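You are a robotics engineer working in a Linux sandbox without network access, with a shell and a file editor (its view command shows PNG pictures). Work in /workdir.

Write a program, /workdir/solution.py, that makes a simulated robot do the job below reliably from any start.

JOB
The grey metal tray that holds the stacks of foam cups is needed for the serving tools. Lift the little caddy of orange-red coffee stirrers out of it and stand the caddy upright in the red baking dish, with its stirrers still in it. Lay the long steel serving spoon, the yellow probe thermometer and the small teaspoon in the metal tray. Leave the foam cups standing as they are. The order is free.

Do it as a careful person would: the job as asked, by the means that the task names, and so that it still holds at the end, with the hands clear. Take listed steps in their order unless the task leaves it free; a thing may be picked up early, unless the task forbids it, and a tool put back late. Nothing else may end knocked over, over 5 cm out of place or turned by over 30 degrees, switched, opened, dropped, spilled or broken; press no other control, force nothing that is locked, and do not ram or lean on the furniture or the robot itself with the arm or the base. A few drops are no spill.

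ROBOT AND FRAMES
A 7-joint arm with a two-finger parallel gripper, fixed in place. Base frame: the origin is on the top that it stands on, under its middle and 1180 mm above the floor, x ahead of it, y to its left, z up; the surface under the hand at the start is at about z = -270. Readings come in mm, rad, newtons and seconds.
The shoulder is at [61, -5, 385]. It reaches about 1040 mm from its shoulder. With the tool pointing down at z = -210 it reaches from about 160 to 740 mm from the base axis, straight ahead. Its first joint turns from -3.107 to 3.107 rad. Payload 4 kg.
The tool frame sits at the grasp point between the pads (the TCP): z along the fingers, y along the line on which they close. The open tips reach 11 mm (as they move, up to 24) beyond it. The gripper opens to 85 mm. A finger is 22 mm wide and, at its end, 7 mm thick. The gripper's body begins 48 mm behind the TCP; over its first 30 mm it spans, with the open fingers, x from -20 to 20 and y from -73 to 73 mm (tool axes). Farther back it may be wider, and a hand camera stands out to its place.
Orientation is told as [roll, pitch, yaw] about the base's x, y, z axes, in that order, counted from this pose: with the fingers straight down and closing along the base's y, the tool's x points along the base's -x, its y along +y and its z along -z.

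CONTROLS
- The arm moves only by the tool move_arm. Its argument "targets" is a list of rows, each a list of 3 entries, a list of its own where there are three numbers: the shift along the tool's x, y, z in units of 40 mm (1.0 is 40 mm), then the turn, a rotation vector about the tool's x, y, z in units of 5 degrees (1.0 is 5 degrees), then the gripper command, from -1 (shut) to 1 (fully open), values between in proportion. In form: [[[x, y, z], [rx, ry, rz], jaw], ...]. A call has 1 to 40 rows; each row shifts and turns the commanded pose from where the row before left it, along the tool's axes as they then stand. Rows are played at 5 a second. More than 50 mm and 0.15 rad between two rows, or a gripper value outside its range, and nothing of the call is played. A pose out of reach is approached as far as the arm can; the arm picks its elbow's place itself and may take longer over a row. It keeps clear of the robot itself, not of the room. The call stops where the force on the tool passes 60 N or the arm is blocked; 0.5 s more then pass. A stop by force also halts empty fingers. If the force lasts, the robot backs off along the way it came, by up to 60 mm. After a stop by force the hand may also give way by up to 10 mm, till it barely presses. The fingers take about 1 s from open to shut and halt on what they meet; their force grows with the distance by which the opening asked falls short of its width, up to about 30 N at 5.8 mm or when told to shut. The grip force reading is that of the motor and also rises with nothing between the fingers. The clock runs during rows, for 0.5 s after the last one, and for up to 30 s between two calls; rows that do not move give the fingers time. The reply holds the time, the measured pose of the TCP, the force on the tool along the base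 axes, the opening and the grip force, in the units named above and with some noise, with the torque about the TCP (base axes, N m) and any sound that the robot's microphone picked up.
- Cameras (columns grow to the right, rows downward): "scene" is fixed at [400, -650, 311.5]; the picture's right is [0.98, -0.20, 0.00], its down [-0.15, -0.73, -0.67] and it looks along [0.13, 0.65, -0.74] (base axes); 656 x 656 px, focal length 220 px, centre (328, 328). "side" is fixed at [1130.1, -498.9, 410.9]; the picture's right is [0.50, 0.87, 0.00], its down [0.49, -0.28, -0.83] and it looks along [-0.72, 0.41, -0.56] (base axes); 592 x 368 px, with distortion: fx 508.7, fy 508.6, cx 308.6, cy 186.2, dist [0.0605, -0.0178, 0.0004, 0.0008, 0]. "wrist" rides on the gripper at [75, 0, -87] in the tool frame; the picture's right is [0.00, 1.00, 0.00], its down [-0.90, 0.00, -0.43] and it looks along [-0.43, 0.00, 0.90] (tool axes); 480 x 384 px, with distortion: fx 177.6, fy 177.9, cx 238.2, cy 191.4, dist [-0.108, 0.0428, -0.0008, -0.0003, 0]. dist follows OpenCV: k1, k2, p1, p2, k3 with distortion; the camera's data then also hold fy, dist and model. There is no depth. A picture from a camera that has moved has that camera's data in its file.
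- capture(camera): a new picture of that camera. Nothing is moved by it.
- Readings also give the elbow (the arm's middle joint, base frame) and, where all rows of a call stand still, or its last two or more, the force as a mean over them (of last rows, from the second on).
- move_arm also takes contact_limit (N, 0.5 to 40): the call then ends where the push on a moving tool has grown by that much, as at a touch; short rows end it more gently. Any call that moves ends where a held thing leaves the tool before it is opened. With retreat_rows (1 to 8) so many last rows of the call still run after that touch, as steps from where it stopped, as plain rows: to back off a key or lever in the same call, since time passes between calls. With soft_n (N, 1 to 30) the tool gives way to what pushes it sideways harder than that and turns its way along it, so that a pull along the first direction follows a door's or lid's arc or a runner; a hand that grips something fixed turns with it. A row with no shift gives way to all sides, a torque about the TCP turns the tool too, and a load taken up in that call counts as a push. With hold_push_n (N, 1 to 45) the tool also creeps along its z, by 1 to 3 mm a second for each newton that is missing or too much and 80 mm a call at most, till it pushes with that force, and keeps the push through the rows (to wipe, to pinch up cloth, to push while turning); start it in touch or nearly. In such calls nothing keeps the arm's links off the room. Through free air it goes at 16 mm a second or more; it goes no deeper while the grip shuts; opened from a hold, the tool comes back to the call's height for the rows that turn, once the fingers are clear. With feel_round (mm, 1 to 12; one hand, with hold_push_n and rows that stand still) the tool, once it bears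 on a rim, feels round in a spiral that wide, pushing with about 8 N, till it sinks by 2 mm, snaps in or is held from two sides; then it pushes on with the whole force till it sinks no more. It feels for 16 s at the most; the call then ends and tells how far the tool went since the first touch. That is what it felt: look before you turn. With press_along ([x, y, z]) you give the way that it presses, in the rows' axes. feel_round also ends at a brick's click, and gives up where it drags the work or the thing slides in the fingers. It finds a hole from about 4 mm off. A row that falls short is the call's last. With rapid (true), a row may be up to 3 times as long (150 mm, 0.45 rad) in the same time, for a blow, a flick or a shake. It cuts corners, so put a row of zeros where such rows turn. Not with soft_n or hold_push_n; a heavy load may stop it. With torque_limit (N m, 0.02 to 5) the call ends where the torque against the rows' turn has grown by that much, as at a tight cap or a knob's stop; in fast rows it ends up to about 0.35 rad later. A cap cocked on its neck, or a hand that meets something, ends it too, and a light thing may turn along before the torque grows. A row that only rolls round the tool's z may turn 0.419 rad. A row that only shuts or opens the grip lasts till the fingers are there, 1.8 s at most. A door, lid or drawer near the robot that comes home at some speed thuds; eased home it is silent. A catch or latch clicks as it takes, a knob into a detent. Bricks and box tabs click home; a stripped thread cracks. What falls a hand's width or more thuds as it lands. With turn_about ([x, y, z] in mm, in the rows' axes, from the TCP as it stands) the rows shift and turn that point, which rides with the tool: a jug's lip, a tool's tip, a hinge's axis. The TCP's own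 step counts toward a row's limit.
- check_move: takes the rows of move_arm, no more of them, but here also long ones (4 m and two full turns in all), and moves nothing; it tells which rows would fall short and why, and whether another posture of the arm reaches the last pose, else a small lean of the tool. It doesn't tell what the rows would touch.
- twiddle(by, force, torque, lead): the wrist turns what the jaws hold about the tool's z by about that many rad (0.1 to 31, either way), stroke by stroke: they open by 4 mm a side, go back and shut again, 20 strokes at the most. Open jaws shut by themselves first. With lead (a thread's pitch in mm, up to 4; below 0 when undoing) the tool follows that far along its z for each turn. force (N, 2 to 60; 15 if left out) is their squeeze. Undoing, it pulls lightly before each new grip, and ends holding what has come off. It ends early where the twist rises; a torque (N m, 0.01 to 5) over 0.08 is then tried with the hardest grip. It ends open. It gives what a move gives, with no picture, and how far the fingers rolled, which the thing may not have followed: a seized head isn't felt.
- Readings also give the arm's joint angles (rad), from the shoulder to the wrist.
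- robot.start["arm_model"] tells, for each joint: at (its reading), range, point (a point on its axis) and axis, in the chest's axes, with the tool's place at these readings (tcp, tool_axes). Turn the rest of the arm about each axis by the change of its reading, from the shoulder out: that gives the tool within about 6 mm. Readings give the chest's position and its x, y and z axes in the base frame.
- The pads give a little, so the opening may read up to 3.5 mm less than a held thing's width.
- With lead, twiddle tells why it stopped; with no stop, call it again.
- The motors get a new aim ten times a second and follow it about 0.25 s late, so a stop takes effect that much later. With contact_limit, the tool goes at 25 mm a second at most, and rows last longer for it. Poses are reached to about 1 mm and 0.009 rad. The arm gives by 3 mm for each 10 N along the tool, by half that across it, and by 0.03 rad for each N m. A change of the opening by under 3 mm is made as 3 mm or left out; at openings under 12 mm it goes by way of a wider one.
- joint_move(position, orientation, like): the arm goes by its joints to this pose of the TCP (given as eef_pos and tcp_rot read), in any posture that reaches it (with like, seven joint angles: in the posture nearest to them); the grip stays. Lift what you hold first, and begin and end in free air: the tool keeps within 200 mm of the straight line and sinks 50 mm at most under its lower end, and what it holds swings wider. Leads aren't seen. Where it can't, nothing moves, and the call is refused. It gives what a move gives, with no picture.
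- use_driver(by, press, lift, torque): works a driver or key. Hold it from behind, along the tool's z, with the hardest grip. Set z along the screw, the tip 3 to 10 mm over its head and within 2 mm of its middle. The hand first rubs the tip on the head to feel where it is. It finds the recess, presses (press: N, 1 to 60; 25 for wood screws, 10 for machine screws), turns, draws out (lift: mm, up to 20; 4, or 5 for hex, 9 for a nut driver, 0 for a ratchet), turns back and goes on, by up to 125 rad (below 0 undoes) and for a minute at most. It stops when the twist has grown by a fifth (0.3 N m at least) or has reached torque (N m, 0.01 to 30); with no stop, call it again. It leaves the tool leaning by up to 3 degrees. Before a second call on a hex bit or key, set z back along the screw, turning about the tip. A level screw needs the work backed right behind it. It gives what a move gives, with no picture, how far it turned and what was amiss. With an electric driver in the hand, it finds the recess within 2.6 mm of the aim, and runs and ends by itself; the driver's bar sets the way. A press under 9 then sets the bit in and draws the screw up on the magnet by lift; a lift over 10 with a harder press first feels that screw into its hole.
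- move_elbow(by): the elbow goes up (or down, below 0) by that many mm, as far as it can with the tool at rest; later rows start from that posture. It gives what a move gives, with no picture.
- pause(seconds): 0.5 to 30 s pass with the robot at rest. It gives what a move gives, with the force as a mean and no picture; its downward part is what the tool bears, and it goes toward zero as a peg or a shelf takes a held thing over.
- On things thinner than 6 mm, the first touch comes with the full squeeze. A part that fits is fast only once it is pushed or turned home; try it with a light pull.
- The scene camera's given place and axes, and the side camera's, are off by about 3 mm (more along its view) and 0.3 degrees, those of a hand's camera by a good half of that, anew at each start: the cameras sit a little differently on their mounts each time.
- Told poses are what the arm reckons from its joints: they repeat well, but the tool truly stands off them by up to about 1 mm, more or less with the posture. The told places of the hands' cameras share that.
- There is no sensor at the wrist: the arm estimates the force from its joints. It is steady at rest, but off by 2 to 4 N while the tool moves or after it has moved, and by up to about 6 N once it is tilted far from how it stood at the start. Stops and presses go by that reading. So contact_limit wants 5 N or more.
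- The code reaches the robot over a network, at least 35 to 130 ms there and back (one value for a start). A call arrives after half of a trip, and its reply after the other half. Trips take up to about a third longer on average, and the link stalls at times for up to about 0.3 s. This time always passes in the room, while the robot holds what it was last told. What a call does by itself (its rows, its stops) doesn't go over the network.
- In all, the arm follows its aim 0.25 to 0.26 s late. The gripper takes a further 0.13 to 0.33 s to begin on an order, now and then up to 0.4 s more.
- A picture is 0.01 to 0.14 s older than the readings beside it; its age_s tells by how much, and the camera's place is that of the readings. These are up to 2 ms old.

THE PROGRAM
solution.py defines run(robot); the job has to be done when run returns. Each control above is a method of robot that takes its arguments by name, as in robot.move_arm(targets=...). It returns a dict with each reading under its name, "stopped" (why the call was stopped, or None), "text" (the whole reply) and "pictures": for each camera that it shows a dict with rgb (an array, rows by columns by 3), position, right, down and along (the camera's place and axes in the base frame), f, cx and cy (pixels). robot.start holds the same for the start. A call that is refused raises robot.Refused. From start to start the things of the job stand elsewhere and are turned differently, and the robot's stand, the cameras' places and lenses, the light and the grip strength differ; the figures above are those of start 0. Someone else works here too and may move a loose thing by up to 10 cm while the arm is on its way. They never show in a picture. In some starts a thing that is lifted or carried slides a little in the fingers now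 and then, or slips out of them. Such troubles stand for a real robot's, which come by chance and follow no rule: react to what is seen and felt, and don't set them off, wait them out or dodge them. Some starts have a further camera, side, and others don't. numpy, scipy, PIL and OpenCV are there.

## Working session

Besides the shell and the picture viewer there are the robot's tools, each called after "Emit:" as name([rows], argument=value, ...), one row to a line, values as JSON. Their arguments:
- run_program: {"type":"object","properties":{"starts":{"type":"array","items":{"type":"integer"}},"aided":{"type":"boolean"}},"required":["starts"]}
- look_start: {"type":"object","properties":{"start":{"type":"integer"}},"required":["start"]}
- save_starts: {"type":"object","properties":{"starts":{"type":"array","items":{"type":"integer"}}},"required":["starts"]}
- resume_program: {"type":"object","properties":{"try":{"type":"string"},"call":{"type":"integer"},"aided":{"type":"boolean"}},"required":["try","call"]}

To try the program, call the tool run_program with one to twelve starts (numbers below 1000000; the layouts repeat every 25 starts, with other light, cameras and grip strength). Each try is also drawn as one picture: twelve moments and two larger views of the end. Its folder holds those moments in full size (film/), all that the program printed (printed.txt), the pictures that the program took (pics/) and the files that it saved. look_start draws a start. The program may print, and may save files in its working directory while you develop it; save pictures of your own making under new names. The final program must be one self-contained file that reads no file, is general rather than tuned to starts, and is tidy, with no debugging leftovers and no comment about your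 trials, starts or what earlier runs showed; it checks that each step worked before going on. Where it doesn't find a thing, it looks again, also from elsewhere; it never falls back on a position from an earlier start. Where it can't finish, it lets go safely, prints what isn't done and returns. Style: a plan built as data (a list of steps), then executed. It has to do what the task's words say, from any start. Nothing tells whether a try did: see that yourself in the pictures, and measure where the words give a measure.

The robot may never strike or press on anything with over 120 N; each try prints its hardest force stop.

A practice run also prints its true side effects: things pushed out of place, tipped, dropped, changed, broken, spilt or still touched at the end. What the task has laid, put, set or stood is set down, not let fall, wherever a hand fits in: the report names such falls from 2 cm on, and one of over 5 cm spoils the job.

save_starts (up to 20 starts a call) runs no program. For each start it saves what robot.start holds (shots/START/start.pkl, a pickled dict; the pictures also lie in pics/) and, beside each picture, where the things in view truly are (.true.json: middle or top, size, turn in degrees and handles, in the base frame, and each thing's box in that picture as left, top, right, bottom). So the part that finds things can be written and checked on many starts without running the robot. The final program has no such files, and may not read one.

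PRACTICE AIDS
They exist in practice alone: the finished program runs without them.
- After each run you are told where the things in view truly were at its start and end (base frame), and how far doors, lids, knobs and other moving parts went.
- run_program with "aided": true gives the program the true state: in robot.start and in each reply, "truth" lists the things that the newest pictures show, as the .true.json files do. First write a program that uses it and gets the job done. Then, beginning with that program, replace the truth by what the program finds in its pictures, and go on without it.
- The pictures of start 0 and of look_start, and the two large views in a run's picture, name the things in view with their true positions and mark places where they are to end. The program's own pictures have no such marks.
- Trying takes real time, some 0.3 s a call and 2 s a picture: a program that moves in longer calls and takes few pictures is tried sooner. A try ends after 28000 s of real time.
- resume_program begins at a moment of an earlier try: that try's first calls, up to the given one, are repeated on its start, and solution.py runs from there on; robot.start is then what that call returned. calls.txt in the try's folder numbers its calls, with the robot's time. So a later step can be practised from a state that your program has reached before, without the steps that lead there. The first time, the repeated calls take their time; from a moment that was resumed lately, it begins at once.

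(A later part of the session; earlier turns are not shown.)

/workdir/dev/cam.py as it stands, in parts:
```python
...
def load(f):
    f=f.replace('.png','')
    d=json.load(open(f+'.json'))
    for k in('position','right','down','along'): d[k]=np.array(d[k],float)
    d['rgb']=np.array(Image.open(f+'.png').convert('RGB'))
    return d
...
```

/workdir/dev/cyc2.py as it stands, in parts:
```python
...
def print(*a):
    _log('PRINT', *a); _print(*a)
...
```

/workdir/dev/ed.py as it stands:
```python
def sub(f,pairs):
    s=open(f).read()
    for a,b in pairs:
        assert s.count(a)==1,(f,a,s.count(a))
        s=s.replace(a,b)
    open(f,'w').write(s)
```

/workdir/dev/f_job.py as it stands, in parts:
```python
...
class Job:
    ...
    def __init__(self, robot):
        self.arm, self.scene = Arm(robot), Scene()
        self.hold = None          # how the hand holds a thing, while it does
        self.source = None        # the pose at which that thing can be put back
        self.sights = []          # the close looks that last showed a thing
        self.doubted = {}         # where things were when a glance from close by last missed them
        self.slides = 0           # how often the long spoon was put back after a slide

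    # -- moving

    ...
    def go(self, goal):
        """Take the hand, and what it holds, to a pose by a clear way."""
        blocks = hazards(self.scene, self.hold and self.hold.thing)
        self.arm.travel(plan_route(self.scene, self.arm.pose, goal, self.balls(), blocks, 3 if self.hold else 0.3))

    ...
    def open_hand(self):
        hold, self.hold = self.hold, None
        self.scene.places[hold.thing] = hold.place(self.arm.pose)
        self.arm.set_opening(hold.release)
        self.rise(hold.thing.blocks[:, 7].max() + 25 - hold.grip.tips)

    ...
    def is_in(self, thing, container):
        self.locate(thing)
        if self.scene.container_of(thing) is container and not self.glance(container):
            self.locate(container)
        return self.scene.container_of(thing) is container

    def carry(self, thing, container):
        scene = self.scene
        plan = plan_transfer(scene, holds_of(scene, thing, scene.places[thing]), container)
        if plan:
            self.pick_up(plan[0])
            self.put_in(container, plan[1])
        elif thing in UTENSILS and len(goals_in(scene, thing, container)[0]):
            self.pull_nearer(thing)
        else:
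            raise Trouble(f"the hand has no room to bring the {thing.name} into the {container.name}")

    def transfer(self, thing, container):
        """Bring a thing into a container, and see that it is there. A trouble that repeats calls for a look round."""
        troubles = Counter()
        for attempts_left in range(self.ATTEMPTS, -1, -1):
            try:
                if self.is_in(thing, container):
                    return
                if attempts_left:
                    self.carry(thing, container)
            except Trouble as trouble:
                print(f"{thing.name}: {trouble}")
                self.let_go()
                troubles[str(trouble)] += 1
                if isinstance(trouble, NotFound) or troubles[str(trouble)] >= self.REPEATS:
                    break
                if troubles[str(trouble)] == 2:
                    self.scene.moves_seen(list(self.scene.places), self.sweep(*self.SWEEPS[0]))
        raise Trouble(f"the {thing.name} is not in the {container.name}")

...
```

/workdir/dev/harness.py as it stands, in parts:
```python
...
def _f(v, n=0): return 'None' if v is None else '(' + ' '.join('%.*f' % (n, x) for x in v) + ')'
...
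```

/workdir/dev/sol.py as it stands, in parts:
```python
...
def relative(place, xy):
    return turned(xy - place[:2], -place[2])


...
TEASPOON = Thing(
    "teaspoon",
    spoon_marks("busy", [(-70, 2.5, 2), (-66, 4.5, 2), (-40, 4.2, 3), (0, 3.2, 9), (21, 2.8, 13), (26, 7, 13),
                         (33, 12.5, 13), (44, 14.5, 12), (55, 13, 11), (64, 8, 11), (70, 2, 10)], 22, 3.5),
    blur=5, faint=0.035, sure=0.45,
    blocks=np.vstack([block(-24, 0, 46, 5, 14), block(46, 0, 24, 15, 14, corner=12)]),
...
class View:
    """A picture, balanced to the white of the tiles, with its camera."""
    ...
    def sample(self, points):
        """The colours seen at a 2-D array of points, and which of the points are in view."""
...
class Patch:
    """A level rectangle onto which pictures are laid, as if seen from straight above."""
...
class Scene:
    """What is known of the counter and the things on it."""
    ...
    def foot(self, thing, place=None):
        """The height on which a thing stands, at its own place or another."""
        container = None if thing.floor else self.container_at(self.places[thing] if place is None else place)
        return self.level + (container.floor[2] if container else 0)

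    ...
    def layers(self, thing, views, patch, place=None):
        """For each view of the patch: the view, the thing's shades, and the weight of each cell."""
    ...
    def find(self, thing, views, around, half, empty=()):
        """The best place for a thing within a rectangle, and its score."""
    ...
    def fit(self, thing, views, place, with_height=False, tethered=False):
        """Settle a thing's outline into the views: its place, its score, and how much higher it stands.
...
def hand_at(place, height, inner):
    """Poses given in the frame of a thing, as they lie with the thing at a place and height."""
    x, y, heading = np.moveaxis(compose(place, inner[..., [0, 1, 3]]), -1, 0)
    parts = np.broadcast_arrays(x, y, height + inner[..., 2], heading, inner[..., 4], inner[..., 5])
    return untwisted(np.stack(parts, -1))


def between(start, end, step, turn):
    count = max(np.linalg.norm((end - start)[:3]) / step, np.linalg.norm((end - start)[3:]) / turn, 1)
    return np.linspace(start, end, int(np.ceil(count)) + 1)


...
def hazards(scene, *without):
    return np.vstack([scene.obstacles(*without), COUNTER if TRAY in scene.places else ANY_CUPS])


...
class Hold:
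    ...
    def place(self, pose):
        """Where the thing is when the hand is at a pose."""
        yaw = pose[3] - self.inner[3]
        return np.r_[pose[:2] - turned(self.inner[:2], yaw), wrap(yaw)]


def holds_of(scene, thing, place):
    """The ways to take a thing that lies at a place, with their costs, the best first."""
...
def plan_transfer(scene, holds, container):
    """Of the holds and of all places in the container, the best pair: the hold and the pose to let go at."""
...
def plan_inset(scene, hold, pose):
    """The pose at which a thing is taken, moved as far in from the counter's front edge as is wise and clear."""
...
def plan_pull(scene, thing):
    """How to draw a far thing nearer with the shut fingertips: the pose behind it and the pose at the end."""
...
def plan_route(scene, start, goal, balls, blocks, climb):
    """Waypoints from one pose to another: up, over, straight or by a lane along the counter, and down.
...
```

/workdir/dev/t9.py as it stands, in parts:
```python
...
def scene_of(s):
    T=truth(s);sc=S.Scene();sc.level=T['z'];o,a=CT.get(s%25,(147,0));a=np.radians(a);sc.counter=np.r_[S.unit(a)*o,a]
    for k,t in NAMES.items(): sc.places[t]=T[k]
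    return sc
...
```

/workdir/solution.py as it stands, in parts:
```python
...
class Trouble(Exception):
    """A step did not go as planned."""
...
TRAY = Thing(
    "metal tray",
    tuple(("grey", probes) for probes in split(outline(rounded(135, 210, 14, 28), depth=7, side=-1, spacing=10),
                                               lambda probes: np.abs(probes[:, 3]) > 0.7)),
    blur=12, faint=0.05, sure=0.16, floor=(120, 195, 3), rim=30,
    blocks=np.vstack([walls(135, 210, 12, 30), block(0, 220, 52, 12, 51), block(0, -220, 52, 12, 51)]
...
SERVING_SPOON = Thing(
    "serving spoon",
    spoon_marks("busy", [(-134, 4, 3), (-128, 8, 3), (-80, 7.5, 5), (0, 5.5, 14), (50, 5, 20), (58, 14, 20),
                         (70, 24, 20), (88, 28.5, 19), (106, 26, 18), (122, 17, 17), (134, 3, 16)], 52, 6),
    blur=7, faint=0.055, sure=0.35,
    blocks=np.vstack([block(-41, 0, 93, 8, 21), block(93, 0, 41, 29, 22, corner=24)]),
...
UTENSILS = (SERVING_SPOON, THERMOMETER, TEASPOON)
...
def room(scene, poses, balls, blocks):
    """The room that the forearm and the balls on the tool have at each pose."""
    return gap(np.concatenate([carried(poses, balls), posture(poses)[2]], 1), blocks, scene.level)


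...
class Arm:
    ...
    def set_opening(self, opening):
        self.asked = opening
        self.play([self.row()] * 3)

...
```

View /tmp/m.png

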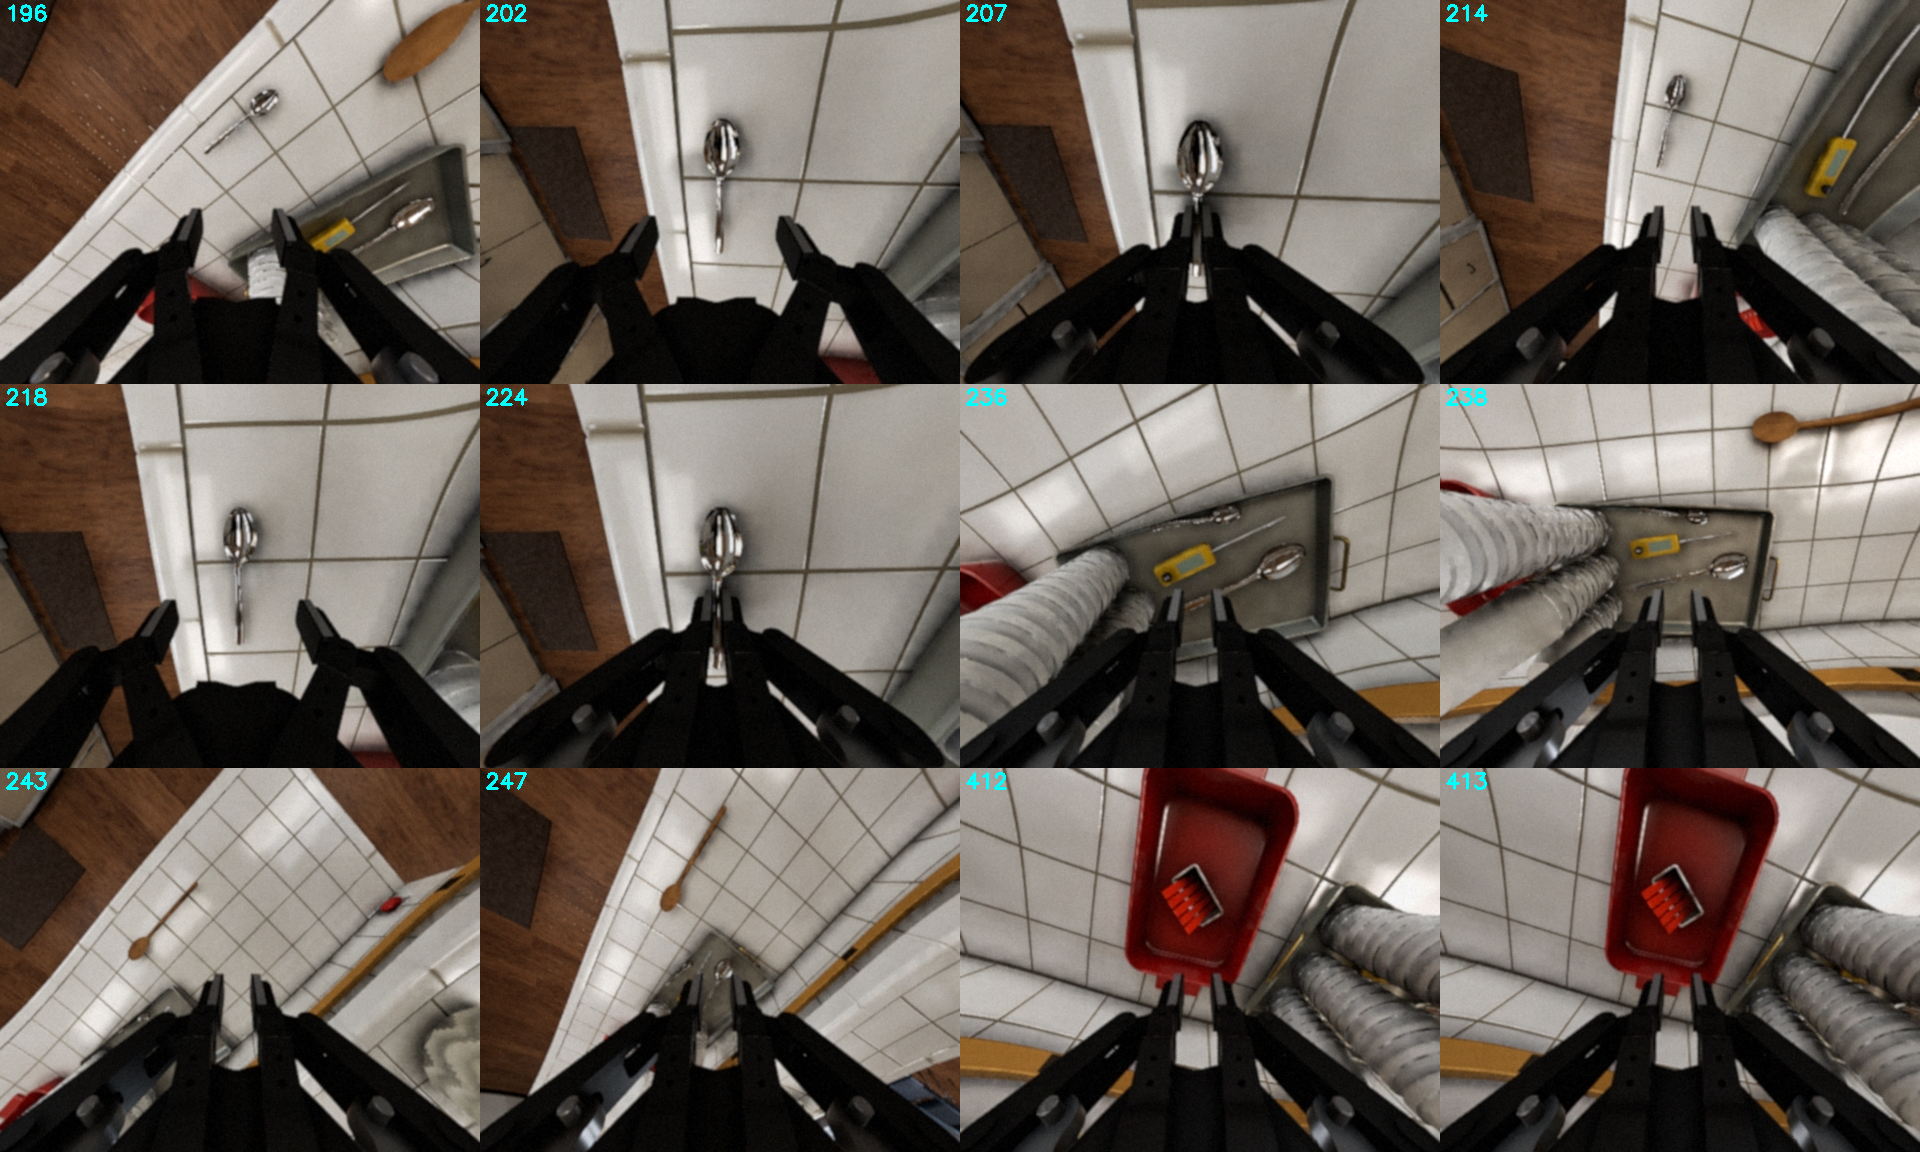

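```bash
cd /workdir/dev && ls; echo; cat t19.py; echo ------; cat mk.sh; echo ------; cat cycles.py; echo ------; cat ../runs/048_start1219/pics/236_wrist.json
```

```text
a_geom.py
b_things.py
base.py
build.sh
c_vision.py
cam.py
carry.py
creep.py
cyc2.py
cycles.py
d_plan.py
data.py
dip.py
dip2.py
drop.py
e1.py
e2.py
e3.py
e4.py
e_robot.py
ed.py
endcheck.py
ends.py
ev.py
explore1.py
explore2.py
explore3.py
f_job.py
hang.py
hang2.py
hang3.py
harness.py
held.py
hist.py
lev.py
like.py
mk.sh
mont.py
objview.py
p0.py
pivot.py
pivot2.py
pivot3.py
prep.py
probe.py
probe2.py
probe3_full.py
q.py
slide.py
slips.py
sol.py
st.py
t1.py
t10.py
t11.py
t12.py
t13.py
t14.py
t15.py
t16.py
t17.py
t18.py
t19.py
t2.py
t20.py
t3.py
t4.py
t5.py
t6.py
t7.py
t8.py
t9.py
v1.py
v2.py
v3.py
v4.py
v5.py
v6.py
viz.py
wall.py
x1.py
x2.py
x3.py

from t9 import *
from multiprocessing import Pool
def one(s):
    sc=scene_of(s);th=S.CADDY;p=sc.places[th]
    h,goal=S.plan_transfer(sc,S.holds_of(sc,th,p),S.DISH)
    pose=S.hand_at(p,sc.foot(th),h.inner)[None]
    st=lambda dz:min(S.room(sc,pose+dz*S.UP,bb,S.blocks_at(p,th.blocks[1:]))[0] for bb in (S.hand_balls(85.),S.hand_balls(70)))
    r=S.plan_route(sc,pose[0]+40*S.UP,goal+75*S.UP,h.balls,S.hazards(sc,th),3)
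    return '%d tips %d f%d lean %.1f wall %.1f stirrers %.0f (7 lower: %.0f) dish %.0f z %.0f'%(s,h.grip.tips,h.inner[3]>2,h.inner[4],S.room_above(sc,pose,S.hand_balls(85.),sc.obstacles(th))[0],st(0),st(-7),S.room_above(sc,goal[None],S.hand_balls(84),sc.obstacles(th))[0],r[0][2]-sc.level)
with Pool(2) as p:
    for l in p.imap(one,range(25)): print(l,flush=True)
------
#!/bin/sh
# mk.sh True|False : solution.py = program + dev harness (crutch on/off)
cd /workdir/dev; sh build.sh; (cat sol.py; sed "s/__CRUTCH__/$1/" harness.py) > ../solution.py; python3 -c "import ast;ast.parse(open('../solution.py').read())"
------

# ======================= DEV: many lifts =======================
Job.ATTEMPTS = Job.REPEATS = Job.REGRIPS = 40
_put, _count = Job.put_in, Counter()
def print(*a):
    _log('PRINT', *a)
    if 'done' in a[0]: _print(*a)
def put_in(self, container, pose):
    th = self.hold.thing; _count[th] += 1
    if _count[th] <= 14: return self.let_go()
    return _put(self, container, pose)
Job.put_in = put_in
------
{"position": [463.7, -316.6, 10.9], "right": [-0.3674, -0.93, -0.0014], "down": [-0.841, 0.3315, 0.4275], "along": [-0.3972, 0.1582, -0.904], "f": 177.6, "cx": 238.2, "cy": 191.4, "fy": 177.9, "dist": [-0.108, 0.0428, -0.0008, -0.0003, 0], "model": "radial", "age_s": 0.03}
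```

```bash
cd /workdir && for r in 038 039 040 041 042 043 044 047 048; do ls -d runs/${r}_* 2>/dev/null | wc -l | tr '\n' ' '; done; echo; cat runs/04[1-478]_*/printed.txt | grep -E "left the tool|do not hold" | sed 's/; the comm.*//; s/row [0-9]*/row N/' | sort | uniq -c
```

```text
5 4 6 12 12 12 2 12 12 
      4 probe thermometer: stopped in row N: the held thing left the tool
      3 probe thermometer: the held thing left the tool
      1 serving spoon: stopped in row N: the held thing left the tool
      7 serving spoon: the held thing left the tool
      1 setting the stirrer caddy down here: the held thing left the tool
      1 stirrer caddy: the fingers do not hold the stirrer caddy
      4 teaspoon: stopped in row N: the held thing left the tool
      4 teaspoon: the held thing left the tool
```

```bash
cd /workdir/dev && cat t9.py; echo -----; cat drop.py; echo -----; cat slips.py; echo -----; cat harness.py; echo ----; cat t16.py; nproc
```

```text
# offline planner test with true places
import sol as S;from data import *
import time,sys
NAMES={'caddy':S.CADDY,'tray':S.TRAY,'dish':S.DISH,'spoon':S.SERVING_SPOON,'thermometer':S.THERMOMETER,'teaspoon':S.TEASPOON}
CT={1:(-204,90),4:(-204,90),10:(-206,135),21:(-206,135),16:(147,45),20:(147,45)}
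def scene_of(s):
    T=truth(s);sc=S.Scene();sc.level=T['z'];o,a=CT.get(s%25,(147,0));a=np.radians(a);sc.counter=np.r_[S.unit(a)*o,a]
    for k,t in NAMES.items(): sc.places[t]=T[k]
    return sc
if __name__=='__main__':
  for s in map(int,sys.argv[1:]) if sys.argv[1:] else range(25):
    sc=scene_of(s);line=f'{s:2d}';t0=time.time()
    for th,co in ((S.CADDY,S.DISH),(S.SERVING_SPOON,S.TRAY),(S.THERMOMETER,S.TRAY),(S.TEASPOON,S.TRAY)):
      line+=' |'
      for k in range(5):
        H=S.holds_of(sc,th,sc.places[th]);P=S.plan_transfer(sc,H,co)
        if P: break
        try: h,e,m=S.plan_pull(sc,th)
        except S.Trouble: line+=' NOPULL(%d)'%len(H);break
        line+=' pull%.1f'%h[4];sc.places[th]=m
      if not P: line+=' FAIL';continue
      hold,pose=P;g=S.hand_at(sc.places[th],sc.foot(th),hold.inner)
      try: r=S.plan_route(sc,g,pose+50*S.UP,hold.balls,S.hazards(sc,th),3);rs='v%d z%.0f'%(len(r)-3,r[0][2]-sc.level)
      except S.Trouble: rs='NOROUTE'
      sc.places[th]=hold.place(pose);q=S.relative(sc.places[co],sc.places[th][:2])
      line+=' %s f%d l%.1f r%.2f>(%.0f,%.0f,%.0f) %s'%(th.grips.index(hold.grip),hold.inner[3]>2,hold.inner[4],hold.inner[5],*q,np.degrees(S.wrap(sc.places[th][2]-sc.places[co][2])),rs)
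    print(line,'%.0fs'%(time.time()-t0),flush=True)
-----

# ======================= DEV: staged drops at the rim =======================
_put, _dropped = Job.put_in, set()
def put_in(self, container, pose):
    th = self.hold.thing
    if th in UTENSILS and th not in _dropped:
        _dropped.add(th); rng = np.random.default_rng(int(abs(self.source[0]) * 1000))
        line = between(self.source, pose, 3, 0.05); tray = self.scene.places[TRAY]
        out = np.array([(np.abs(relative(tray, self.hold.place(p)[:2])) - (135, 210)).max() for p in line])
        p = line[np.abs(out - rng.uniform(-25, 45)).argmin()].copy(); p[2] = pose[2] + 50
        if room(self.scene, p[None], self.hold.balls, hazards(self.scene, th))[0] > 3:
            self.go(p); self.arm.set_opening(self.hold.release); self.arm.set_opening(0)
            raise Trouble('STAGED DROP %s' % _f(relative(tray, self.hold.place(p)[:2])))
    return _put(self, container, pose)
Job.put_in = put_in
-----
from ev import *
import re,sys
for f in sorted(glob.glob('../runs/01[1-9]*/log.txt')+glob.glob('../runs/02*/log.txt')):
    L=open(f).read().split('\n');R=None;src=None
    for i,l in enumerate(L):
        m=re.match(r'\[(\d+) (\d+)s\] (hop|move) [^(]*\(([^)]*)\)\(([^)]*)\) w ([\d.]+)',l)
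        if m:
            n,t,pose,w=int(m[1]),int(m[2]),np.array(m[4].split(),float),float(m[6])
            if ' move 3 ' in l: src=(t,pose)
        if 'PRINT' in l and ('left the tool' in l or 'do not hold' in l) and 'STAGED' not in l:
            R=R or Run(f.split('/')[2]);th=l.split('PRINT ')[1].split(':')[0];rec=[r for k,r in R.rec.items() if k>n][0];T=rec['truth']
            if th not in T: continue
            rel=S.relative(T['metal tray'],T[th][:2])
            print(R.name,n,th,'dt',t-src[0],'dist %.0f dz %.0f'%(np.hypot(*(pose-src[1])[:2]),pose[2]-src[1][2]),'w',w,'outside by %.0f'%(np.abs(rel)-(135,210)).max(),rec['tz'][th])
-----


# ======================= DEV HARNESS =======================
import pickle, time, traceback
CRUTCH = __CRUTCH__
_N = {'stirrer caddy': CADDY, 'galvanised cup tray': TRAY, 'dish': DISH, 'serving spoon': SERVING_SPOON,
      'probe thermometer': THERMOMETER, 'teaspoon': TEASPOON}
_T, _TZ, _REC, _EV, _ST = {}, {}, [], [], {'n': 0, 't': 0}
def _truth(r):
    t = r.get('truth')
    if isinstance(t, dict): t = t.get('things', [])
    for x in t or []:
        if x['name'] in _N:
            c = x.get('centre', x.get('top'))
            _T[_N[x['name']]] = np.array([c[0], c[1], np.radians(x['yaw'])]); _TZ[_N[x['name']]] = (c[2], x.get('tilt', 0))
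def _err(th, p):
    if th not in _T: return None
    t = _T[th]; m = np.pi if th is DISH else 2 * np.pi
    return np.r_[relative(t, p[:2]), np.degrees((p[2] - t[2] + m / 2) % m - m / 2)]
def _f(v, n=0): return 'None' if v is None else '(' + ' '.join('%.*f' % (n, x) for x in v) + ')'
def _p(p): return _f(p[:3]) + _f(p[3:], 2)
def _log(*a): _LOG.append('[%d %.0fs] ' % (_ST['n'], _ST['t']) + ' '.join(map(str, a)))
_LOG = []
_print = print
def print(*a): _log('PRINT', *a); _print('[%d]' % _ST['n'], *a)
class _R:
    def __init__(s, r): s.r = r; s.start = r.start; s.Refused = r.Refused; _truth(r.start)
    def _do(s, tag, o):
        _ST['n'] += 1; _ST['t'] = o['t']; _truth(o)
        a = _J[0].arm; old = a.reading; a.reading = o
        _log(tag, _p(a.pose), 'w', o['opening'], 'F', _f(o['contact_force']), 'q', _f(o['joint angles'], 1), o['stopped'] or '', '|' + o['text'][o['text'].find('sound'):][:80] if 'sound' in o['text'] else '')
        a.reading = old
        return o
    def move_arm(s, **k): return s._do('move %d %s' % (len(k['targets']), k.get('contact_limit', '')), s.r.move_arm(**k))
    def joint_move(s, **k):
        q = np.array(_J[0].arm.reading['joint angles'])
        try: o = s.r.joint_move(**k)
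        except s.Refused as e: _log('REFUSED', _f(k['position']), _f(k['like'], 1), str(e)[:150]); raise
        d = np.abs(np.array(o['joint angles']) - q).max(); off = np.abs(np.array(o['joint angles']) - k['like']).max()
        return s._do('hop %.2f%s%s' % (d, ' BIG' if d > 1 else '', ' OFF' if off > .3 else ''), o)
    def capture(s, **k):
        o = s.r.capture(**k); _ST['n'] += 1; _truth(o); return o
_J = []
_look = Arm.look
def look(self, camera, balls):
    v = _look(self, camera, balls); v.n = _ST['n']; h = _J[0].hold
    _REC.append(dict(n=v.n, cam=camera, pose=self.pose, opening=self.opening, truth={t.name: p for t, p in _T.items()}, tz={t.name: p for t, p in _TZ.items()},
                     balls=balls, hold=h and (h.thing.name, h.inner)))
    return v
Arm.look = look
def _snap(sc): return dict(level=sc.level, counter=sc.counter, places={t.name: p for t, p in sc.places.items()})
_find, _fit = Scene.find, Scene.fit
def _wrap(name):
    f = getattr(Scene, name)
    def g(self, thing, views, *more):
        _EV.append(dict(op='confirm' if name == 'still_there' else name, thing=thing.name, views=[v.n for v in views], **_snap(self)))
        before = self.places.get(thing); t0 = time.process_time(); _ST['best'] = None
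        r = f(self, thing, views, *more)
        best = _ST['best'] if name == 'still_there' or thing not in self.places else (self.places[thing], r); e = None if best is None else _err(thing, best[0])
        bad = ''
        if thing in _T:
            if name == 'still_there':
                d = _err(thing, before); really = np.hypot(*d[:2]) + abs(np.radians(d[2])) * thing.radius / 2
                if (not r and really < 8) or (r and really > 20): bad = 'BAD'
                if really > 20: bad += ' MOVED'
            elif e is None or r < (2 * thing.faint if name == 'search' else thing.sure) or np.hypot(*e[:2]) > (25 if name == 'search' else 8) or abs(e[2]) > 10: bad = 'BAD'
        _log(name, thing.name, len(views), 'r %.2f' % r, 'score %.2f' % (best[1] if best else -1), 'err', _f(e, 1), 'tz', _TZ.get(thing), '%.1fs' % (time.process_time() - t0), bad)
        if 'BAD' in bad: _ST['bad'] = _ST.get('bad', 0) + 1
        return r
    setattr(Scene, name, g)
for _n in ('search', 'update', 'still_there'): _wrap(_n)
def fit(self, *a, **k):
    r = _fit(self, *a, **k)
    if _ST.get('best') is None or r[1] > _ST['best'][1]: _ST['best'] = r
    return r
Scene.fit = fit
def _trace(cls, name, info):
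    f = getattr(cls, name)
    def g(self, *a, **k):
        _ST['best'] = None
        r = f(self, *a, **k); _log(name, info(self, r, *a)); return r
    setattr(cls, name, g)
_trace(Scene, 'settle_level', lambda s, r, v: '%s level %.1f score %.2f err %s' % (r, s.level, _ST['best'][1], _f(_err(DISH, s.places[DISH]), 1)))
_trace(Scene, 'find_counter', lambda s, r, v: 'offset %.0f yaw %.1f' % (s.counter[:2] @ unit(s.counter[2]), np.degrees(s.counter[2])))
_trace(Scene, 'find_joints', lambda s, r, v: 'offset %.0f yaw %.1f' % (s.counter[:2] @ unit(s.counter[2]), np.degrees(s.counter[2])))
_trace(Scene, 'touched', lambda s, r, v: '%.1f level %.1f' % (r, s.level))
_trace(Scene, 'likeness', lambda s, r, t, a, b: '%s %.2f tz %s' % (t.name, r, _TZ.get(t)))
_trace(Scene, 'sighted', lambda s, r, t, v: '%.1f level %.1f score %.2f' % (r, s.level, _ST['best'][1]))
_trace(Job, 'pick_up', lambda s, r, h: '%s %s' % (h.thing.name, _p(h.inner)))
_init = Job.__init__
def init(self, robot): _J[:] = [self]; _init(self, robot)
Job.__init__ = init
_run = run
def run(robot):
    t0 = time.process_time()
    try: _run(_R(robot))
    except Exception: _print(traceback.format_exc()[-900:])
    _print('bad', _ST.get('bad', 0), 'calls', _ST['n'], 'sim %.0f' % _ST['t'], 'cpu %.0f' % (time.process_time() - t0))
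    open('log.txt', 'w').write('\n'.join(_LOG) + '\n'); pickle.dump((_REC, _EV), open('rec.pkl', 'wb'))
----
# distance to the front edge: where the utensils lie, and along their routes
from t9 import *
from multiprocessing import Pool
def one(s):
    sc=scene_of(s);line=f'{s:2d}'
    for th,co in ((S.CADDY,S.DISH),(S.SERVING_SPOON,S.TRAY),(S.THERMOMETER,S.TRAY),(S.TEASPOON,S.TRAY)):
      for k in range(5):
        P=S.plan_transfer(sc,S.holds_of(sc,th,sc.places[th]),co)
        if P: break
        sc.places[th]=S.plan_pull(sc,th)[2]
      hold,pose=P;g=S.hand_at(sc.places[th],sc.foot(th),hold.inner)
      edge=lambda xy:S.COUNTER_DEPTH-S.relative(sc.counter,xy)[...,0]
      if hasattr(S,'plan_inset'): 
          g2=S.plan_inset(sc,hold,g)
      else: g2=g
      r=S.plan_route(sc,g2+40*S.UP,pose+50*S.UP,hold.balls,S.hazards(sc,th),3)
      pts=np.vstack([g2+40*S.UP,r]);path=np.vstack([S.between(a,b,5,1) for a,b in zip(pts,pts[1:])])
      e=edge(np.array([hold.place(p)[:2] for p in path]))
      if th is S.CADDY: line+=" c%.0f"%np.linalg.norm(g2-g)
      else: line+=' | lies %3.0f >%3.0f  route min %3.0f, %3d mm within 70, z %3.0f'%(edge(sc.places[th][:2]),e[0],e.min(),5*(e<70).sum(),r[0][2]-sc.level)
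      sc.places[th]=hold.place(pose)
    return line
with Pool(4) as p:
    for l in p.imap(one,range(25)): print(l,flush=True)
2
```

```bash
cd /workdir/dev && cat > t21.py <<'E'
# where a carried thing would land if it slipped, along each planned route
from t9 import *
from multiprocessing import Pool
def one(s):
    sc=scene_of(s);line=f'{s:2d}';tot=np.zeros(5)
    for th,co in ((S.CADDY,S.DISH),(S.SERVING_SPOON,S.TRAY),(S.THERMOMETER,S.TRAY),(S.TEASPOON,S.TRAY)):
      for k in range(5):
        P=S.plan_transfer(sc,S.holds_of(sc,th,sc.places[th]),co)
        if P: break
        sc.places[th]=S.plan_pull(sc,th)[2]
      hold,pose=P;g=S.hand_at(sc.places[th],sc.foot(th),hold.inner);g2=S.plan_inset(sc,hold,g)
      above=co.rim+22-co.floor[2]
      r=S.plan_route(sc,g2+40*S.UP,pose+above*S.UP,hold.balls,S.hazards(sc,th),3)
      pts=np.vstack([g,g2+40*S.UP,r]);path=np.vstack([S.between(a,b,5,1)[1:] for a,b in zip(pts,pts[1:]) if np.abs(a-b).max()>1e-6])
      xy=np.array([hold.place(p)[:2] for p in path]);h=path[:,2]-pose[2]
      tray=(np.abs(S.relative(sc.places[S.TRAY],xy))<(135,210)).all(1);dish=(np.abs(S.relative(sc.places[S.DISH],xy))<(135,95)).all(1)
      if th is not S.CADDY:
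        v=5*np.array([len(path),(tray&(h<=52)).sum(),(tray&(h>52)).sum(),dish.sum(),(~tray&~dish&(h>100)).sum()]);tot+=v
        line+=' | %4d lo %3d hi %3d dish %3d high %3d h %3.0f'%(*v,h.max())
      sc.places[th]=hold.place(pose)
    return line,tot
with Pool(2) as p:
    T=0
    for l,t in p.imap(one,range(25)): print(l,flush=True);T=T+t
    print(T/T[0])
E
time python3 t21.py
```

```text
 0 |  885 lo   5 hi 215 dish  60 high   0 h  95 |  330 lo  90 hi   0 dish   0 high   0 h  49 |  305 lo   5 hi 190 dish   0 high   0 h  70
 1 |  660 lo   5 hi 210 dish   0 high   0 h  94 |  395 lo   5 hi 115 dish   0 high   0 h  67 |  390 lo 130 hi   0 dish   0 high   0 h  50
 2 |  725 lo   5 hi 225 dish 215 high   0 h  96 |  300 lo   5 hi  70 dish   0 high   0 h  52 |  370 lo 205 hi   0 dish   0 high   0 h  51
 3 |  890 lo   5 hi 220 dish   0 high   0 h  96 |  390 lo  80 hi   0 dish   0 high   0 h  49 |  395 lo   5 hi 180 dish   0 high   0 h  70
 4 |  750 lo 180 hi   0 dish   0 high   0 h  49 |  365 lo 110 hi   0 dish   0 high   0 h  49 |  380 lo   5 hi 225 dish   0 high   0 h  70
 5 |  815 lo   5 hi 230 dish 230 high   0 h  96 |  250 lo  80 hi   0 dish   0 high   0 h  51 |  465 lo   5 hi 185 dish   0 high   0 h  69
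 6 |  680 lo   5 hi 205 dish   0 high   0 h  71 |  265 lo  90 hi   0 dish   0 high   0 h  49 |  475 lo   5 hi 175 dish   0 high   0 h  69
 7 |  650 lo   5 hi 210 dish 190 high   0 h  96 |  450 lo 240 hi   0 dish   0 high   0 h  49 |  335 lo  75 hi   0 dish   0 high   0 h  50
 8 |  735 lo   5 hi 205 dish 185 high   0 h  96 |  475 lo 210 hi   0 dish   0 high   0 h  49 |  185 lo  70 hi   0 dish   0 high   0 h  50
 9 |  740 lo   5 hi 215 dish 200 high   0 h  96 |  270 lo  75 hi   0 dish   0 high   0 h  49 |  465 lo 210 hi   0 dish   0 high   0 h  49
10 |  755 lo   5 hi 195 dish   0 high   0 h  69 |  410 lo   5 hi 205 dish   0 high   0 h  68 |  365 lo  80 hi   0 dish   0 high   0 h  50
11 |  890 lo   5 hi 230 dish 280 high   0 h  95 |  220 lo  90 hi   0 dish   0 high   0 h  51 |  445 lo 170 hi   0 dish   0 high   0 h  50
12 |  720 lo   5 hi 205 dish 190 high   0 h  95 |  515 lo 215 hi   0 dish   0 high   0 h  51 |  265 lo  85 hi   0 dish   0 high   0 h  51
13 | 1100 lo   5 hi 190 dish 135 high   0 h  96 |  445 lo 195 hi   0 dish   0 high   0 h  49 |  455 lo  70 hi   0 dish   0 high   0 h  49
14 | 1255 lo   5 hi 145 dish 205 high 800 h 130 |  630 lo   5 hi 220 dish   0 high   0 h  72 |  510 lo 150 hi   0 dish   0 high   0 h  49
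15 |  755 lo   5 hi 215 dish 190 high   0 h  96 |  275 lo  80 hi   0 dish   0 high   0 h  51 |  400 lo   5 hi 220 dish   0 high   0 h  70
16 |  720 lo   5 hi 230 dish 225 high   0 h  96 |  330 lo   5 hi  75 dish   0 high   0 h  68 |  275 lo 170 hi   0 dish   0 high   0 h  50
17 |  805 lo   5 hi 220 dish   0 high   0 h  95 |  385 lo  95 hi   0 dish   0 high   0 h  49 |  335 lo 180 hi   0 dish   0 high   0 h  50
18 |  790 lo   5 hi 215 dish   0 high   0 h  95 |  325 lo  90 hi   0 dish   0 high   0 h  49 |  385 lo 170 hi   0 dish   0 high   0 h  51
19 | 1200 lo   5 hi 200 dish  30 high   0 h  96 |  310 lo  85 hi   0 dish   0 high   0 h  51 |  445 lo 200 hi   0 dish   0 high   0 h  50
20 |  925 lo   5 hi 255 dish 205 high   0 h  96 |  305 lo  75 hi   0 dish   0 high   0 h  49 |  470 lo 165 hi   0 dish   0 high   0 h  51
21 |  620 lo   5 hi 150 dish   0 high   0 h  67 |  435 lo 185 hi   0 dish   0 high   0 h  51 |  215 lo  85 hi   0 dish   0 high   0 h  49
22 |  815 lo   5 hi 245 dish   0 high   0 h  96 |  530 lo   5 hi 260 dish   0 high 165 h 130 |  405 lo  75 hi   0 dish   0 high   0 h  49
23 |  805 lo   5 hi 240 dish 235 high   0 h  96 |  515 lo 100 hi   0 dish   0 high   0 h  49 |  400 lo 165 hi   0 dish   0 high   0 h  49
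24 | 1060 lo   5 hi 160 dish   0 high   0 h  69 |  250 lo  65 hi   0 dish   0 high   0 h  49 |  605 lo 225 hi   0 dish   0 high   0 h  51
[1.         0.13273115 0.17940033 0.0696274  0.02421277]
real	1m51.995s
user	3m37.515s
sys	0m0.732s
```

```bash
cd /workdir/dev && cat > t22.py <<'E'
import sol as S, numpy as np, json, cv2
d='../runs/048_start1219/pics/'
def view(i):
    j=json.load(open(d+f'{i:03d}_wrist.json'));j['rgb']=cv2.imread(d+f'{i:03d}_wrist.png')[...,::-1]
    v=S.View(j);v.free[200:]=0;return v
sc=S.Scene();sc.level=-270.;sc.counter=np.array([147.,0,0]);R=np.radians
sc.places={S.TRAY:np.array([315,-266,R(174)]),S.DISH:np.array([384,110,R(-175)]),S.SERVING_SPOON:np.array([305,-312,R(-78)]),S.THERMOMETER:np.array([378,-315,R(96)])}
true=np.array([431,-297,R(-100)]);print('in tray frame',S.relative(sc.places[S.TRAY],true[:2]))
V=[view(236),view(238)]
p,s=sc.find(S.TEASPOON,V,true[:2],130);print('as is',p.round(1),round(s,2),'sure',S.TEASPOON.sure)
print('fit at truth',sc.fit(S.TEASPOON,V,true))
patch=S.Patch((*true[:2],0),130,1,-257)
L=sc.layers(S.TEASPOON,V,patch,true);ims=[]
for v,sh,w in L:
    rgb,_=v.sample(patch.points);a=np.clip(rgb[...,::-1]*220,0,255).astype(np.uint8);b=a.copy();b[w==0]=(b[w==0]*0.5+(120,0,0)).astype(np.uint8)
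    ims+=[a,b]
cv2.imwrite('/tmp/m.png',cv2.resize(np.hstack(ims),None,fx=1.6,fy=1.6))
E
rm -f /tmp/m.png; python3 t22.py
```

```text
in tray frame [-118.60492222   18.70487702]
as is [ 4.852e+02 -4.814e+02  1.000e-01] 0.37 sure 0.45
fit at truth (array([ 429.25      , -296.        ,   -1.81381881]), 0.1849218690356668, np.float64(0.0))
```

View /tmp/m.png

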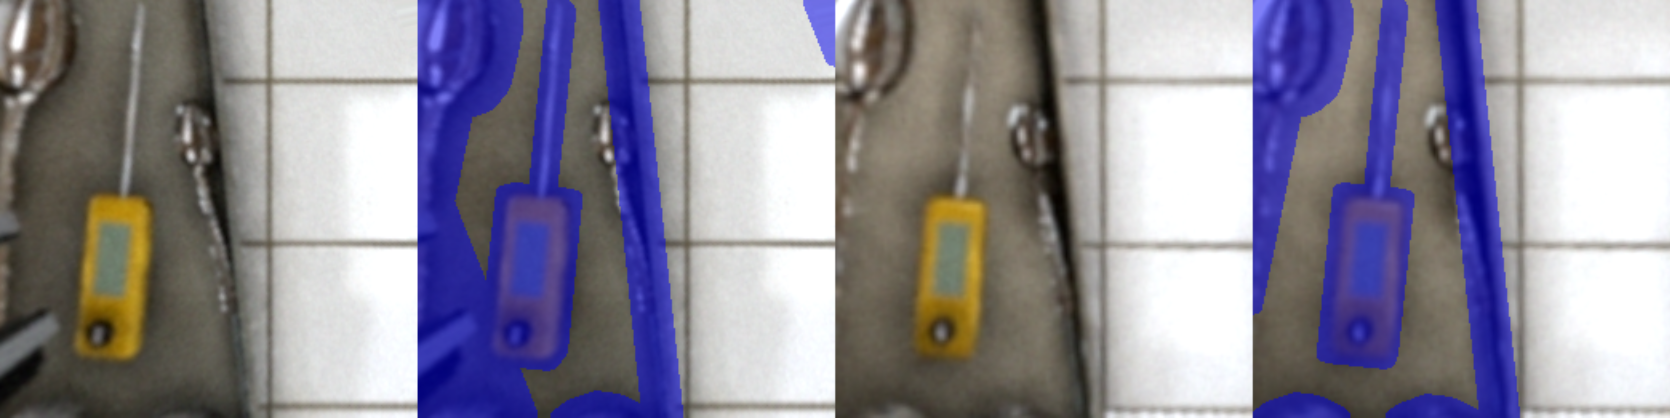

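```bash
cd /workdir/dev && cat ed.py && cat build.sh && python3 - <<'E'
from ed import sub
sub('f_job.py',[
("""        self.slides = 0           # how often the long spoon was put back after a slide
""","""        self.slides = 0           # how often the long spoon was put back after a slide
        self.fallen = set()       # the things that have slipped out of the fingers and not been set down since
"""),
("""        hold, self.hold = self.hold, None
        self.scene.places[hold.thing] = hold.place(self.arm.pose)
""","""        hold, self.hold = self.hold, None
        self.fallen = self.fallen - {hold.thing} if self.arm.opening > 1 else self.fallen | {hold.thing}
        self.scene.places[hold.thing] = hold.place(self.arm.pose)
"""),
("""    def carry(self, thing, container):
        scene = self.scene
        plan = plan_transfer(scene, holds_of(scene, thing, scene.places[thing]), container)
        if plan:
""","""    def plan(self, thing, container):
        return plan_transfer(self.scene, holds_of(self.scene, thing, self.scene.places[thing]), container)

    def carry(self, thing, container):
        scene, plan = self.scene, self.plan(thing, container)
        if plan:
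"""),
("""                if self.is_in(thing, container):
                    return
""","""                if self.is_in(thing, container) and not (thing in self.fallen and self.plan(thing, container)):
                    return
"""),
])
E
sh build.sh; cat > drop2.py <<'E'

# ======================= DEV: staged drops into the tray =======================
_put, _dropped = Job.put_in, set()
def put_in(self, container, pose):
    th = self.hold.thing
    if th in UTENSILS and th not in _dropped:
        _dropped.add(th); rng = np.random.default_rng(int(abs(self.source[0]) * 1000))
        line = between(self.source, pose, 3, 0.05); tray = self.scene.places[TRAY]
        out = np.array([(np.abs(relative(tray, self.hold.place(p)[:2])) - (135, 210)).max() for p in line])
        line = line[out < -20] if (out < -20).any() else line[-1:]
        for p in rng.permutation(line)[:20]:
            p[2] = pose[2] + (95 if th is SERVING_SPOON else 70)
            if room(self.scene, p[None], self.hold.balls, hazards(self.scene, th))[0] > 8:
                self.go(p); self.arm.set_opening(self.hold.release); self.arm.set_opening(0)
                raise Trouble('STAGED DROP %s' % _f(relative(tray, self.hold.place(p)[:2])))
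    return _put(self, container, pose)
Job.put_in = put_in
E
sh mk.sh False && cat drop2.py >> ../solution.py && python3 -c "import ast;ast.parse(open('../solution.py').read())" && grep -n CRUTCH ../solution.py
```

```text
def sub(f,pairs):
    s=open(f).read()
    for a,b in pairs:
        assert s.count(a)==1,(f,a,s.count(a))
        s=s.replace(a,b)
    open(f,'w').write(s)
#!/bin/sh
cd /workdir/dev; cat a_geom.py b_things.py c_vision.py $(ls d_plan.py e_robot.py f_job.py 2>/dev/null) > sol.py
1519:CRUTCH = False
```

Emit:
run_program(starts=[1300,1303,1315,1316], aided=true)

```text
start 1300: the program ran to its end; ended at 459 s after 273 calls; force stops 0; side effects: thermometer was dropped, not set down; probe thermometer was let fall 6 cm into its place; picture: runs/049_start1300/film.png
truly, at the start (base frame, mm): stirrer caddy middle [390.0, -281.0, -243.0], turned 0.0 degrees; dish top [479.0, 154.0, -265.0], turned -141.0 degrees; serving spoon middle [413.0, 428.0, -259.0], turned -4.0 degrees; galvanised cup tray top [322.0, -320.0, -267.0], turned 0.0 degrees; probe thermometer middle [658.0, -164.0, -260.0], turned 81.0 degrees; teaspoon middle [494.0, -154.0, -263.0], turned -87.0 degrees; foam cup middle [408.0, -455.0, -106.0], turned 0.0 degrees; foam cup middle [323.0, -455.0, -24.0], turned 0.0 degrees; foam cup middle [323.0, -455.0, -40.0], turned 0.0 degrees; foam cup middle [408.0, -455.0, -122.0], turned 0.0 degrees; foam cup middle [323.0, -455.0, -57.0], turned 0.0 degrees; foam cup middle [408.0, -455.0, -139.0], turned 0.0 degrees; foam cup middle [323.0, -455.0, -73.0], turned 0.0 degrees; foam cup middle [408.0, -455.0, -155.0], turned 0.0 degrees; foam cup middle [323.0, -455.0, -90.0], turned 0.0 degrees; coffee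 stirrer middle [414.0, -290.0, -228.0], turned 0.0 degrees
truly, at the end (base frame, mm): stirrer caddy middle [478.0, 154.0, -242.0], turned 39.0 degrees; dish top [479.0, 154.0, -265.0], turned -141.0 degrees; serving spoon middle [250.0, -264.0, -255.0], turned -78.0 degrees; galvanised cup tray top [322.0, -320.0, -267.0], turned 0.0 degrees; probe thermometer middle [383.0, -273.0, -256.0], turned 90.0 degrees; teaspoon middle [303.0, -225.0, -259.0], turned -89.0 degrees; coffee stirrer middle [474.0, 140.0, -227.0], turned 39.0 degrees; coffee stirrer middle [483.0, 147.0, -227.0], turned 39.0 degrees; coffee stirrer middle [464.0, 132.0, -227.0], turned 39.0 degrees; coffee stirrer middle [492.0, 155.0, -227.0], turned 39.0 degrees; coffee stirrer middle [502.0, 162.0, -227.0], turned 39.0 degrees; baking dish middle [479.0, 154.0, -241.0], turned -141.0 degrees
truly, parts that move: probe thermometer on button slides from 0 (shut) to 4 (open) mm: -0 at the start, -0 to -0 on the way, -0 at the end; tea towel drawer slides from 0 (shut) to 400 (open) mm: 0 at the start, 0 to 0 on the way, 0 at the end; serving spoon drawer slides from 0 (shut) to 400 (open) mm: 0 at the start, 0 to 0 on the way, 0 at the end; spoon drawer slides from 0 (shut) to 400 (open) mm: 0 at the start, 0 to 0 on the way, 0 at the end
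[100] serving spoon: STAGED DROP (-41 168)
[117] serving spoon: the serving spoon seems to have slid in the fingers
[171] probe thermometer: STAGED DROP (68 48)
[214] teaspoon: the held thing left the tool; the commanded pose is now the measured one
[273] The job is done.
bad 0 calls 273 sim 458 cpu 109

start 1303: the program ran to its end; ended at 1302 s after 642 calls; force stops 0; side effects: serving spoon was dropped, not set down; teaspoon was dropped, not set down; serving spoon was let fall 7 cm into its place; teaspoon was let fall 5 cm into its place; picture: runs/049_start1303/film.png
truly, at the start (base frame, mm): stirrer caddy middle [390.0, -331.0, -243.0], turned 0.0 degrees; dish top [592.0, 3.0, -265.0], turned -2.0 degrees; serving spoon middle [491.0, 351.0, -259.0], turned 33.0 degrees; galvanised cup tray top [322.0, -370.0, -267.0], turned 0.0 degrees; probe thermometer middle [628.0, -487.0, -260.0], turned 90.0 degrees; teaspoon middle [592.0, -296.0, -263.0], turned 58.0 degrees; baking dish middle [592.0, 3.0, -241.0], turned -2.0 degrees
truly, at the end (base frame, mm): stirrer caddy middle [596.0, 5.0, -242.0], turned 28.0 degrees; dish top [592.0, 3.0, -265.0], turned -2.0 degrees; serving spoon middle [257.0, -311.0, -255.0], turned -78.0 degrees; galvanised cup tray top [322.0, -370.0, -267.0], turned 0.0 degrees; probe thermometer middle [386.0, -322.0, -256.0], turned 90.0 degrees; teaspoon middle [355.0, -251.0, -247.0], turned -58.0 degrees; coffee stirrer middle [579.0, -14.0, -227.0], turned 28.0 degrees; coffee stirrer middle [589.0, -8.0, -227.0], turned 28.0 degrees; coffee stirrer middle [600.0, -3.0, -227.0], turned 28.0 degrees; coffee stirrer middle [611.0, 3.0, -227.0], turned 28.0 degrees; coffee stirrer middle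 [621.0, 9.0, -227.0], turned 28.0 degrees; baking dish middle [592.0, 3.0, -241.0], turned -2.0 degrees
truly, parts that move: probe thermometer on button slides from 0 (shut) to 4 (open) mm: -0 at the start, -0 to -0 on the way, -0 at the end; tea towel drawer slides from 0 (shut) to 400 (open) mm: 0 at the start, 0 to 0 on the way, 0 at the end; serving spoon drawer slides from 0 (shut) to 400 (open) mm: 0 at the start, 0 to 0 on the way, 0 at the end; spoon drawer slides from 0 (shut) to 400 (open) mm: 0 at the start, 0 to 0 on the way, 0 at the end
[104] serving spoon: STAGED DROP (-64 64)
[116] serving spoon: the serving spoon does not show where it was
[169] probe thermometer: STAGED DROP (70 39)
[220] teaspoon: STAGED DROP (38 98)
[412] teaspoon: the teaspoon is not in sight
[637] teaspoon: the teaspoon is not in sight
[642] Not done: lay the teaspoon in the tray (the teaspoon is not in the metal tray)
bad 75 calls 642 sim 1302 cpu 446

start 1315: the program ran to its end; ended at 390 s after 237 calls; force stops 0; side effects: thermometer was dropped, not set down; teaspoon was dropped, not set down; probe thermometer was let fall 7 cm into its place; teaspoon was let fall 5 cm into its place; picture: runs/049_start1315/film.png
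truly, at the start (base frame, mm): stirrer caddy middle [357.0, -355.0, -243.0], turned 5.0 degrees; dish top [502.0, 0.0, -265.0], turned 2.0 degrees; serving spoon middle [461.0, 256.0, -259.0], turned -100.0 degrees; galvanised cup tray top [294.0, -400.0, -267.0], turned 5.0 degrees; probe thermometer middle [559.0, -306.0, -260.0], turned 91.0 degrees; teaspoon middle [510.0, -240.0, -263.0], turned 90.0 degrees; baking dish middle [502.0, 0.0, -241.0], turned 2.0 degrees
truly, at the end (base frame, mm): stirrer caddy middle [503.0, 2.0, -242.0], turned 31.0 degrees; dish top [502.0, 0.0, -265.0], turned 2.0 degrees; serving spoon middle [294.0, -351.0, -255.0], turned 111.0 degrees; galvanised cup tray top [294.0, -400.0, -267.0], turned 5.0 degrees; probe thermometer middle [382.0, -340.0, -256.0], turned 96.0 degrees; teaspoon middle [237.0, -374.0, -259.0], turned 136.0 degrees; coffee stirrer middle [507.0, -5.0, -227.0], turned 31.0 degrees; coffee stirrer middle [497.0, -11.0, -227.0], turned 31.0 degrees; coffee stirrer middle [518.0, 1.0, -227.0], turned 31.0 degrees; coffee stirrer middle [487.0, -18.0, -227.0], turned 31.0 degrees; coffee stirrer middle [528.0, 7.0, -227.0], turned 31.0 degrees; baking dish middle [502.0, 0.0, -241.0], turned 2.0 degrees
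truly, parts that move: probe thermometer on button slides from 0 (shut) to 4 (open) mm: -0 at the start, -0 to -0 on the way, -0 at the end; tea towel drawer slides from 0 (shut) to 400 (open) mm: 0 at the start, 0 to 0 on the way, 0 at the end; serving spoon drawer slides from 0 (shut) to 400 (open) mm: 0 at the start, 0 to 0 on the way, 0 at the end
[100] serving spoon: STAGED DROP (37 125)
[148] probe thermometer: STAGED DROP (100 53)
[174] teaspoon: STAGED DROP (-38 37)
[237] The job is done.
bad 0 calls 237 sim 390 cpu 101

start 1316: the program ran to its end; ended at 409 s after 246 calls; force stops 0; side effects: serving spoon was dropped, not set down; thermometer was dropped, not set down; teaspoon was dropped, not set down; serving spoon was let fall 8 cm into its place; probe thermometer was let fall 6 cm into its place; teaspoon was let fall 7 cm into its place; picture: runs/049_start1316/film.png
truly, at the start (base frame, mm): stirrer caddy middle [546.0, 6.0, -243.0], turned 45.0 degrees; dish top [368.0, 269.0, -265.0], turned 45.0 degrees; serving spoon middle [261.0, 433.0, -259.0], turned 71.0 degrees; galvanised cup tray top [525.0, -69.0, -267.0], turned 45.0 degrees; probe thermometer middle [741.0, 146.0, -260.0], turned -102.0 degrees; teaspoon middle [544.0, 175.0, -263.0], turned -41.0 degrees; baking dish middle [368.0, 269.0, -241.0], turned 45.0 degrees
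truly, at the end (base frame, mm): stirrer caddy middle [367.0, 270.0, -242.0], turned 76.0 degrees; dish top [368.0, 269.0, -265.0], turned 45.0 degrees; serving spoon middle [432.0, -74.0, -255.0], turned -34.0 degrees; galvanised cup tray top [525.0, -69.0, -267.0], turned 45.0 degrees; probe thermometer middle [533.0, 7.0, -256.0], turned 135.0 degrees; teaspoon middle [434.0, -6.0, -259.0], turned -47.0 degrees; coffee stirrer middle [375.0, 268.0, -227.0], turned 76.0 degrees; coffee stirrer middle [372.0, 256.0, -227.0], turned 76.0 degrees; coffee stirrer middle [378.0, 279.0, -227.0], turned 76.0 degrees; coffee stirrer middle [369.0, 245.0, -227.0], turned 76.0 degrees; coffee stirrer middle [381.0, 291.0, -227.0], turned 76.0 degrees; baking dish middle [368.0, 269.0, -241.0], turned 45.0 degrees
truly, parts that move: probe thermometer on button slides from 0 (shut) to 4 (open) mm: -0 at the start, -0 to -0 on the way, -0 at the end
[93] serving spoon: STAGED DROP (-59 71)
[146] probe thermometer: STAGED DROP (104 27)
[191] teaspoon: STAGED DROP (-20 104)
[246] The job is done.
bad 1 calls 246 sim 409 cpu 104
```

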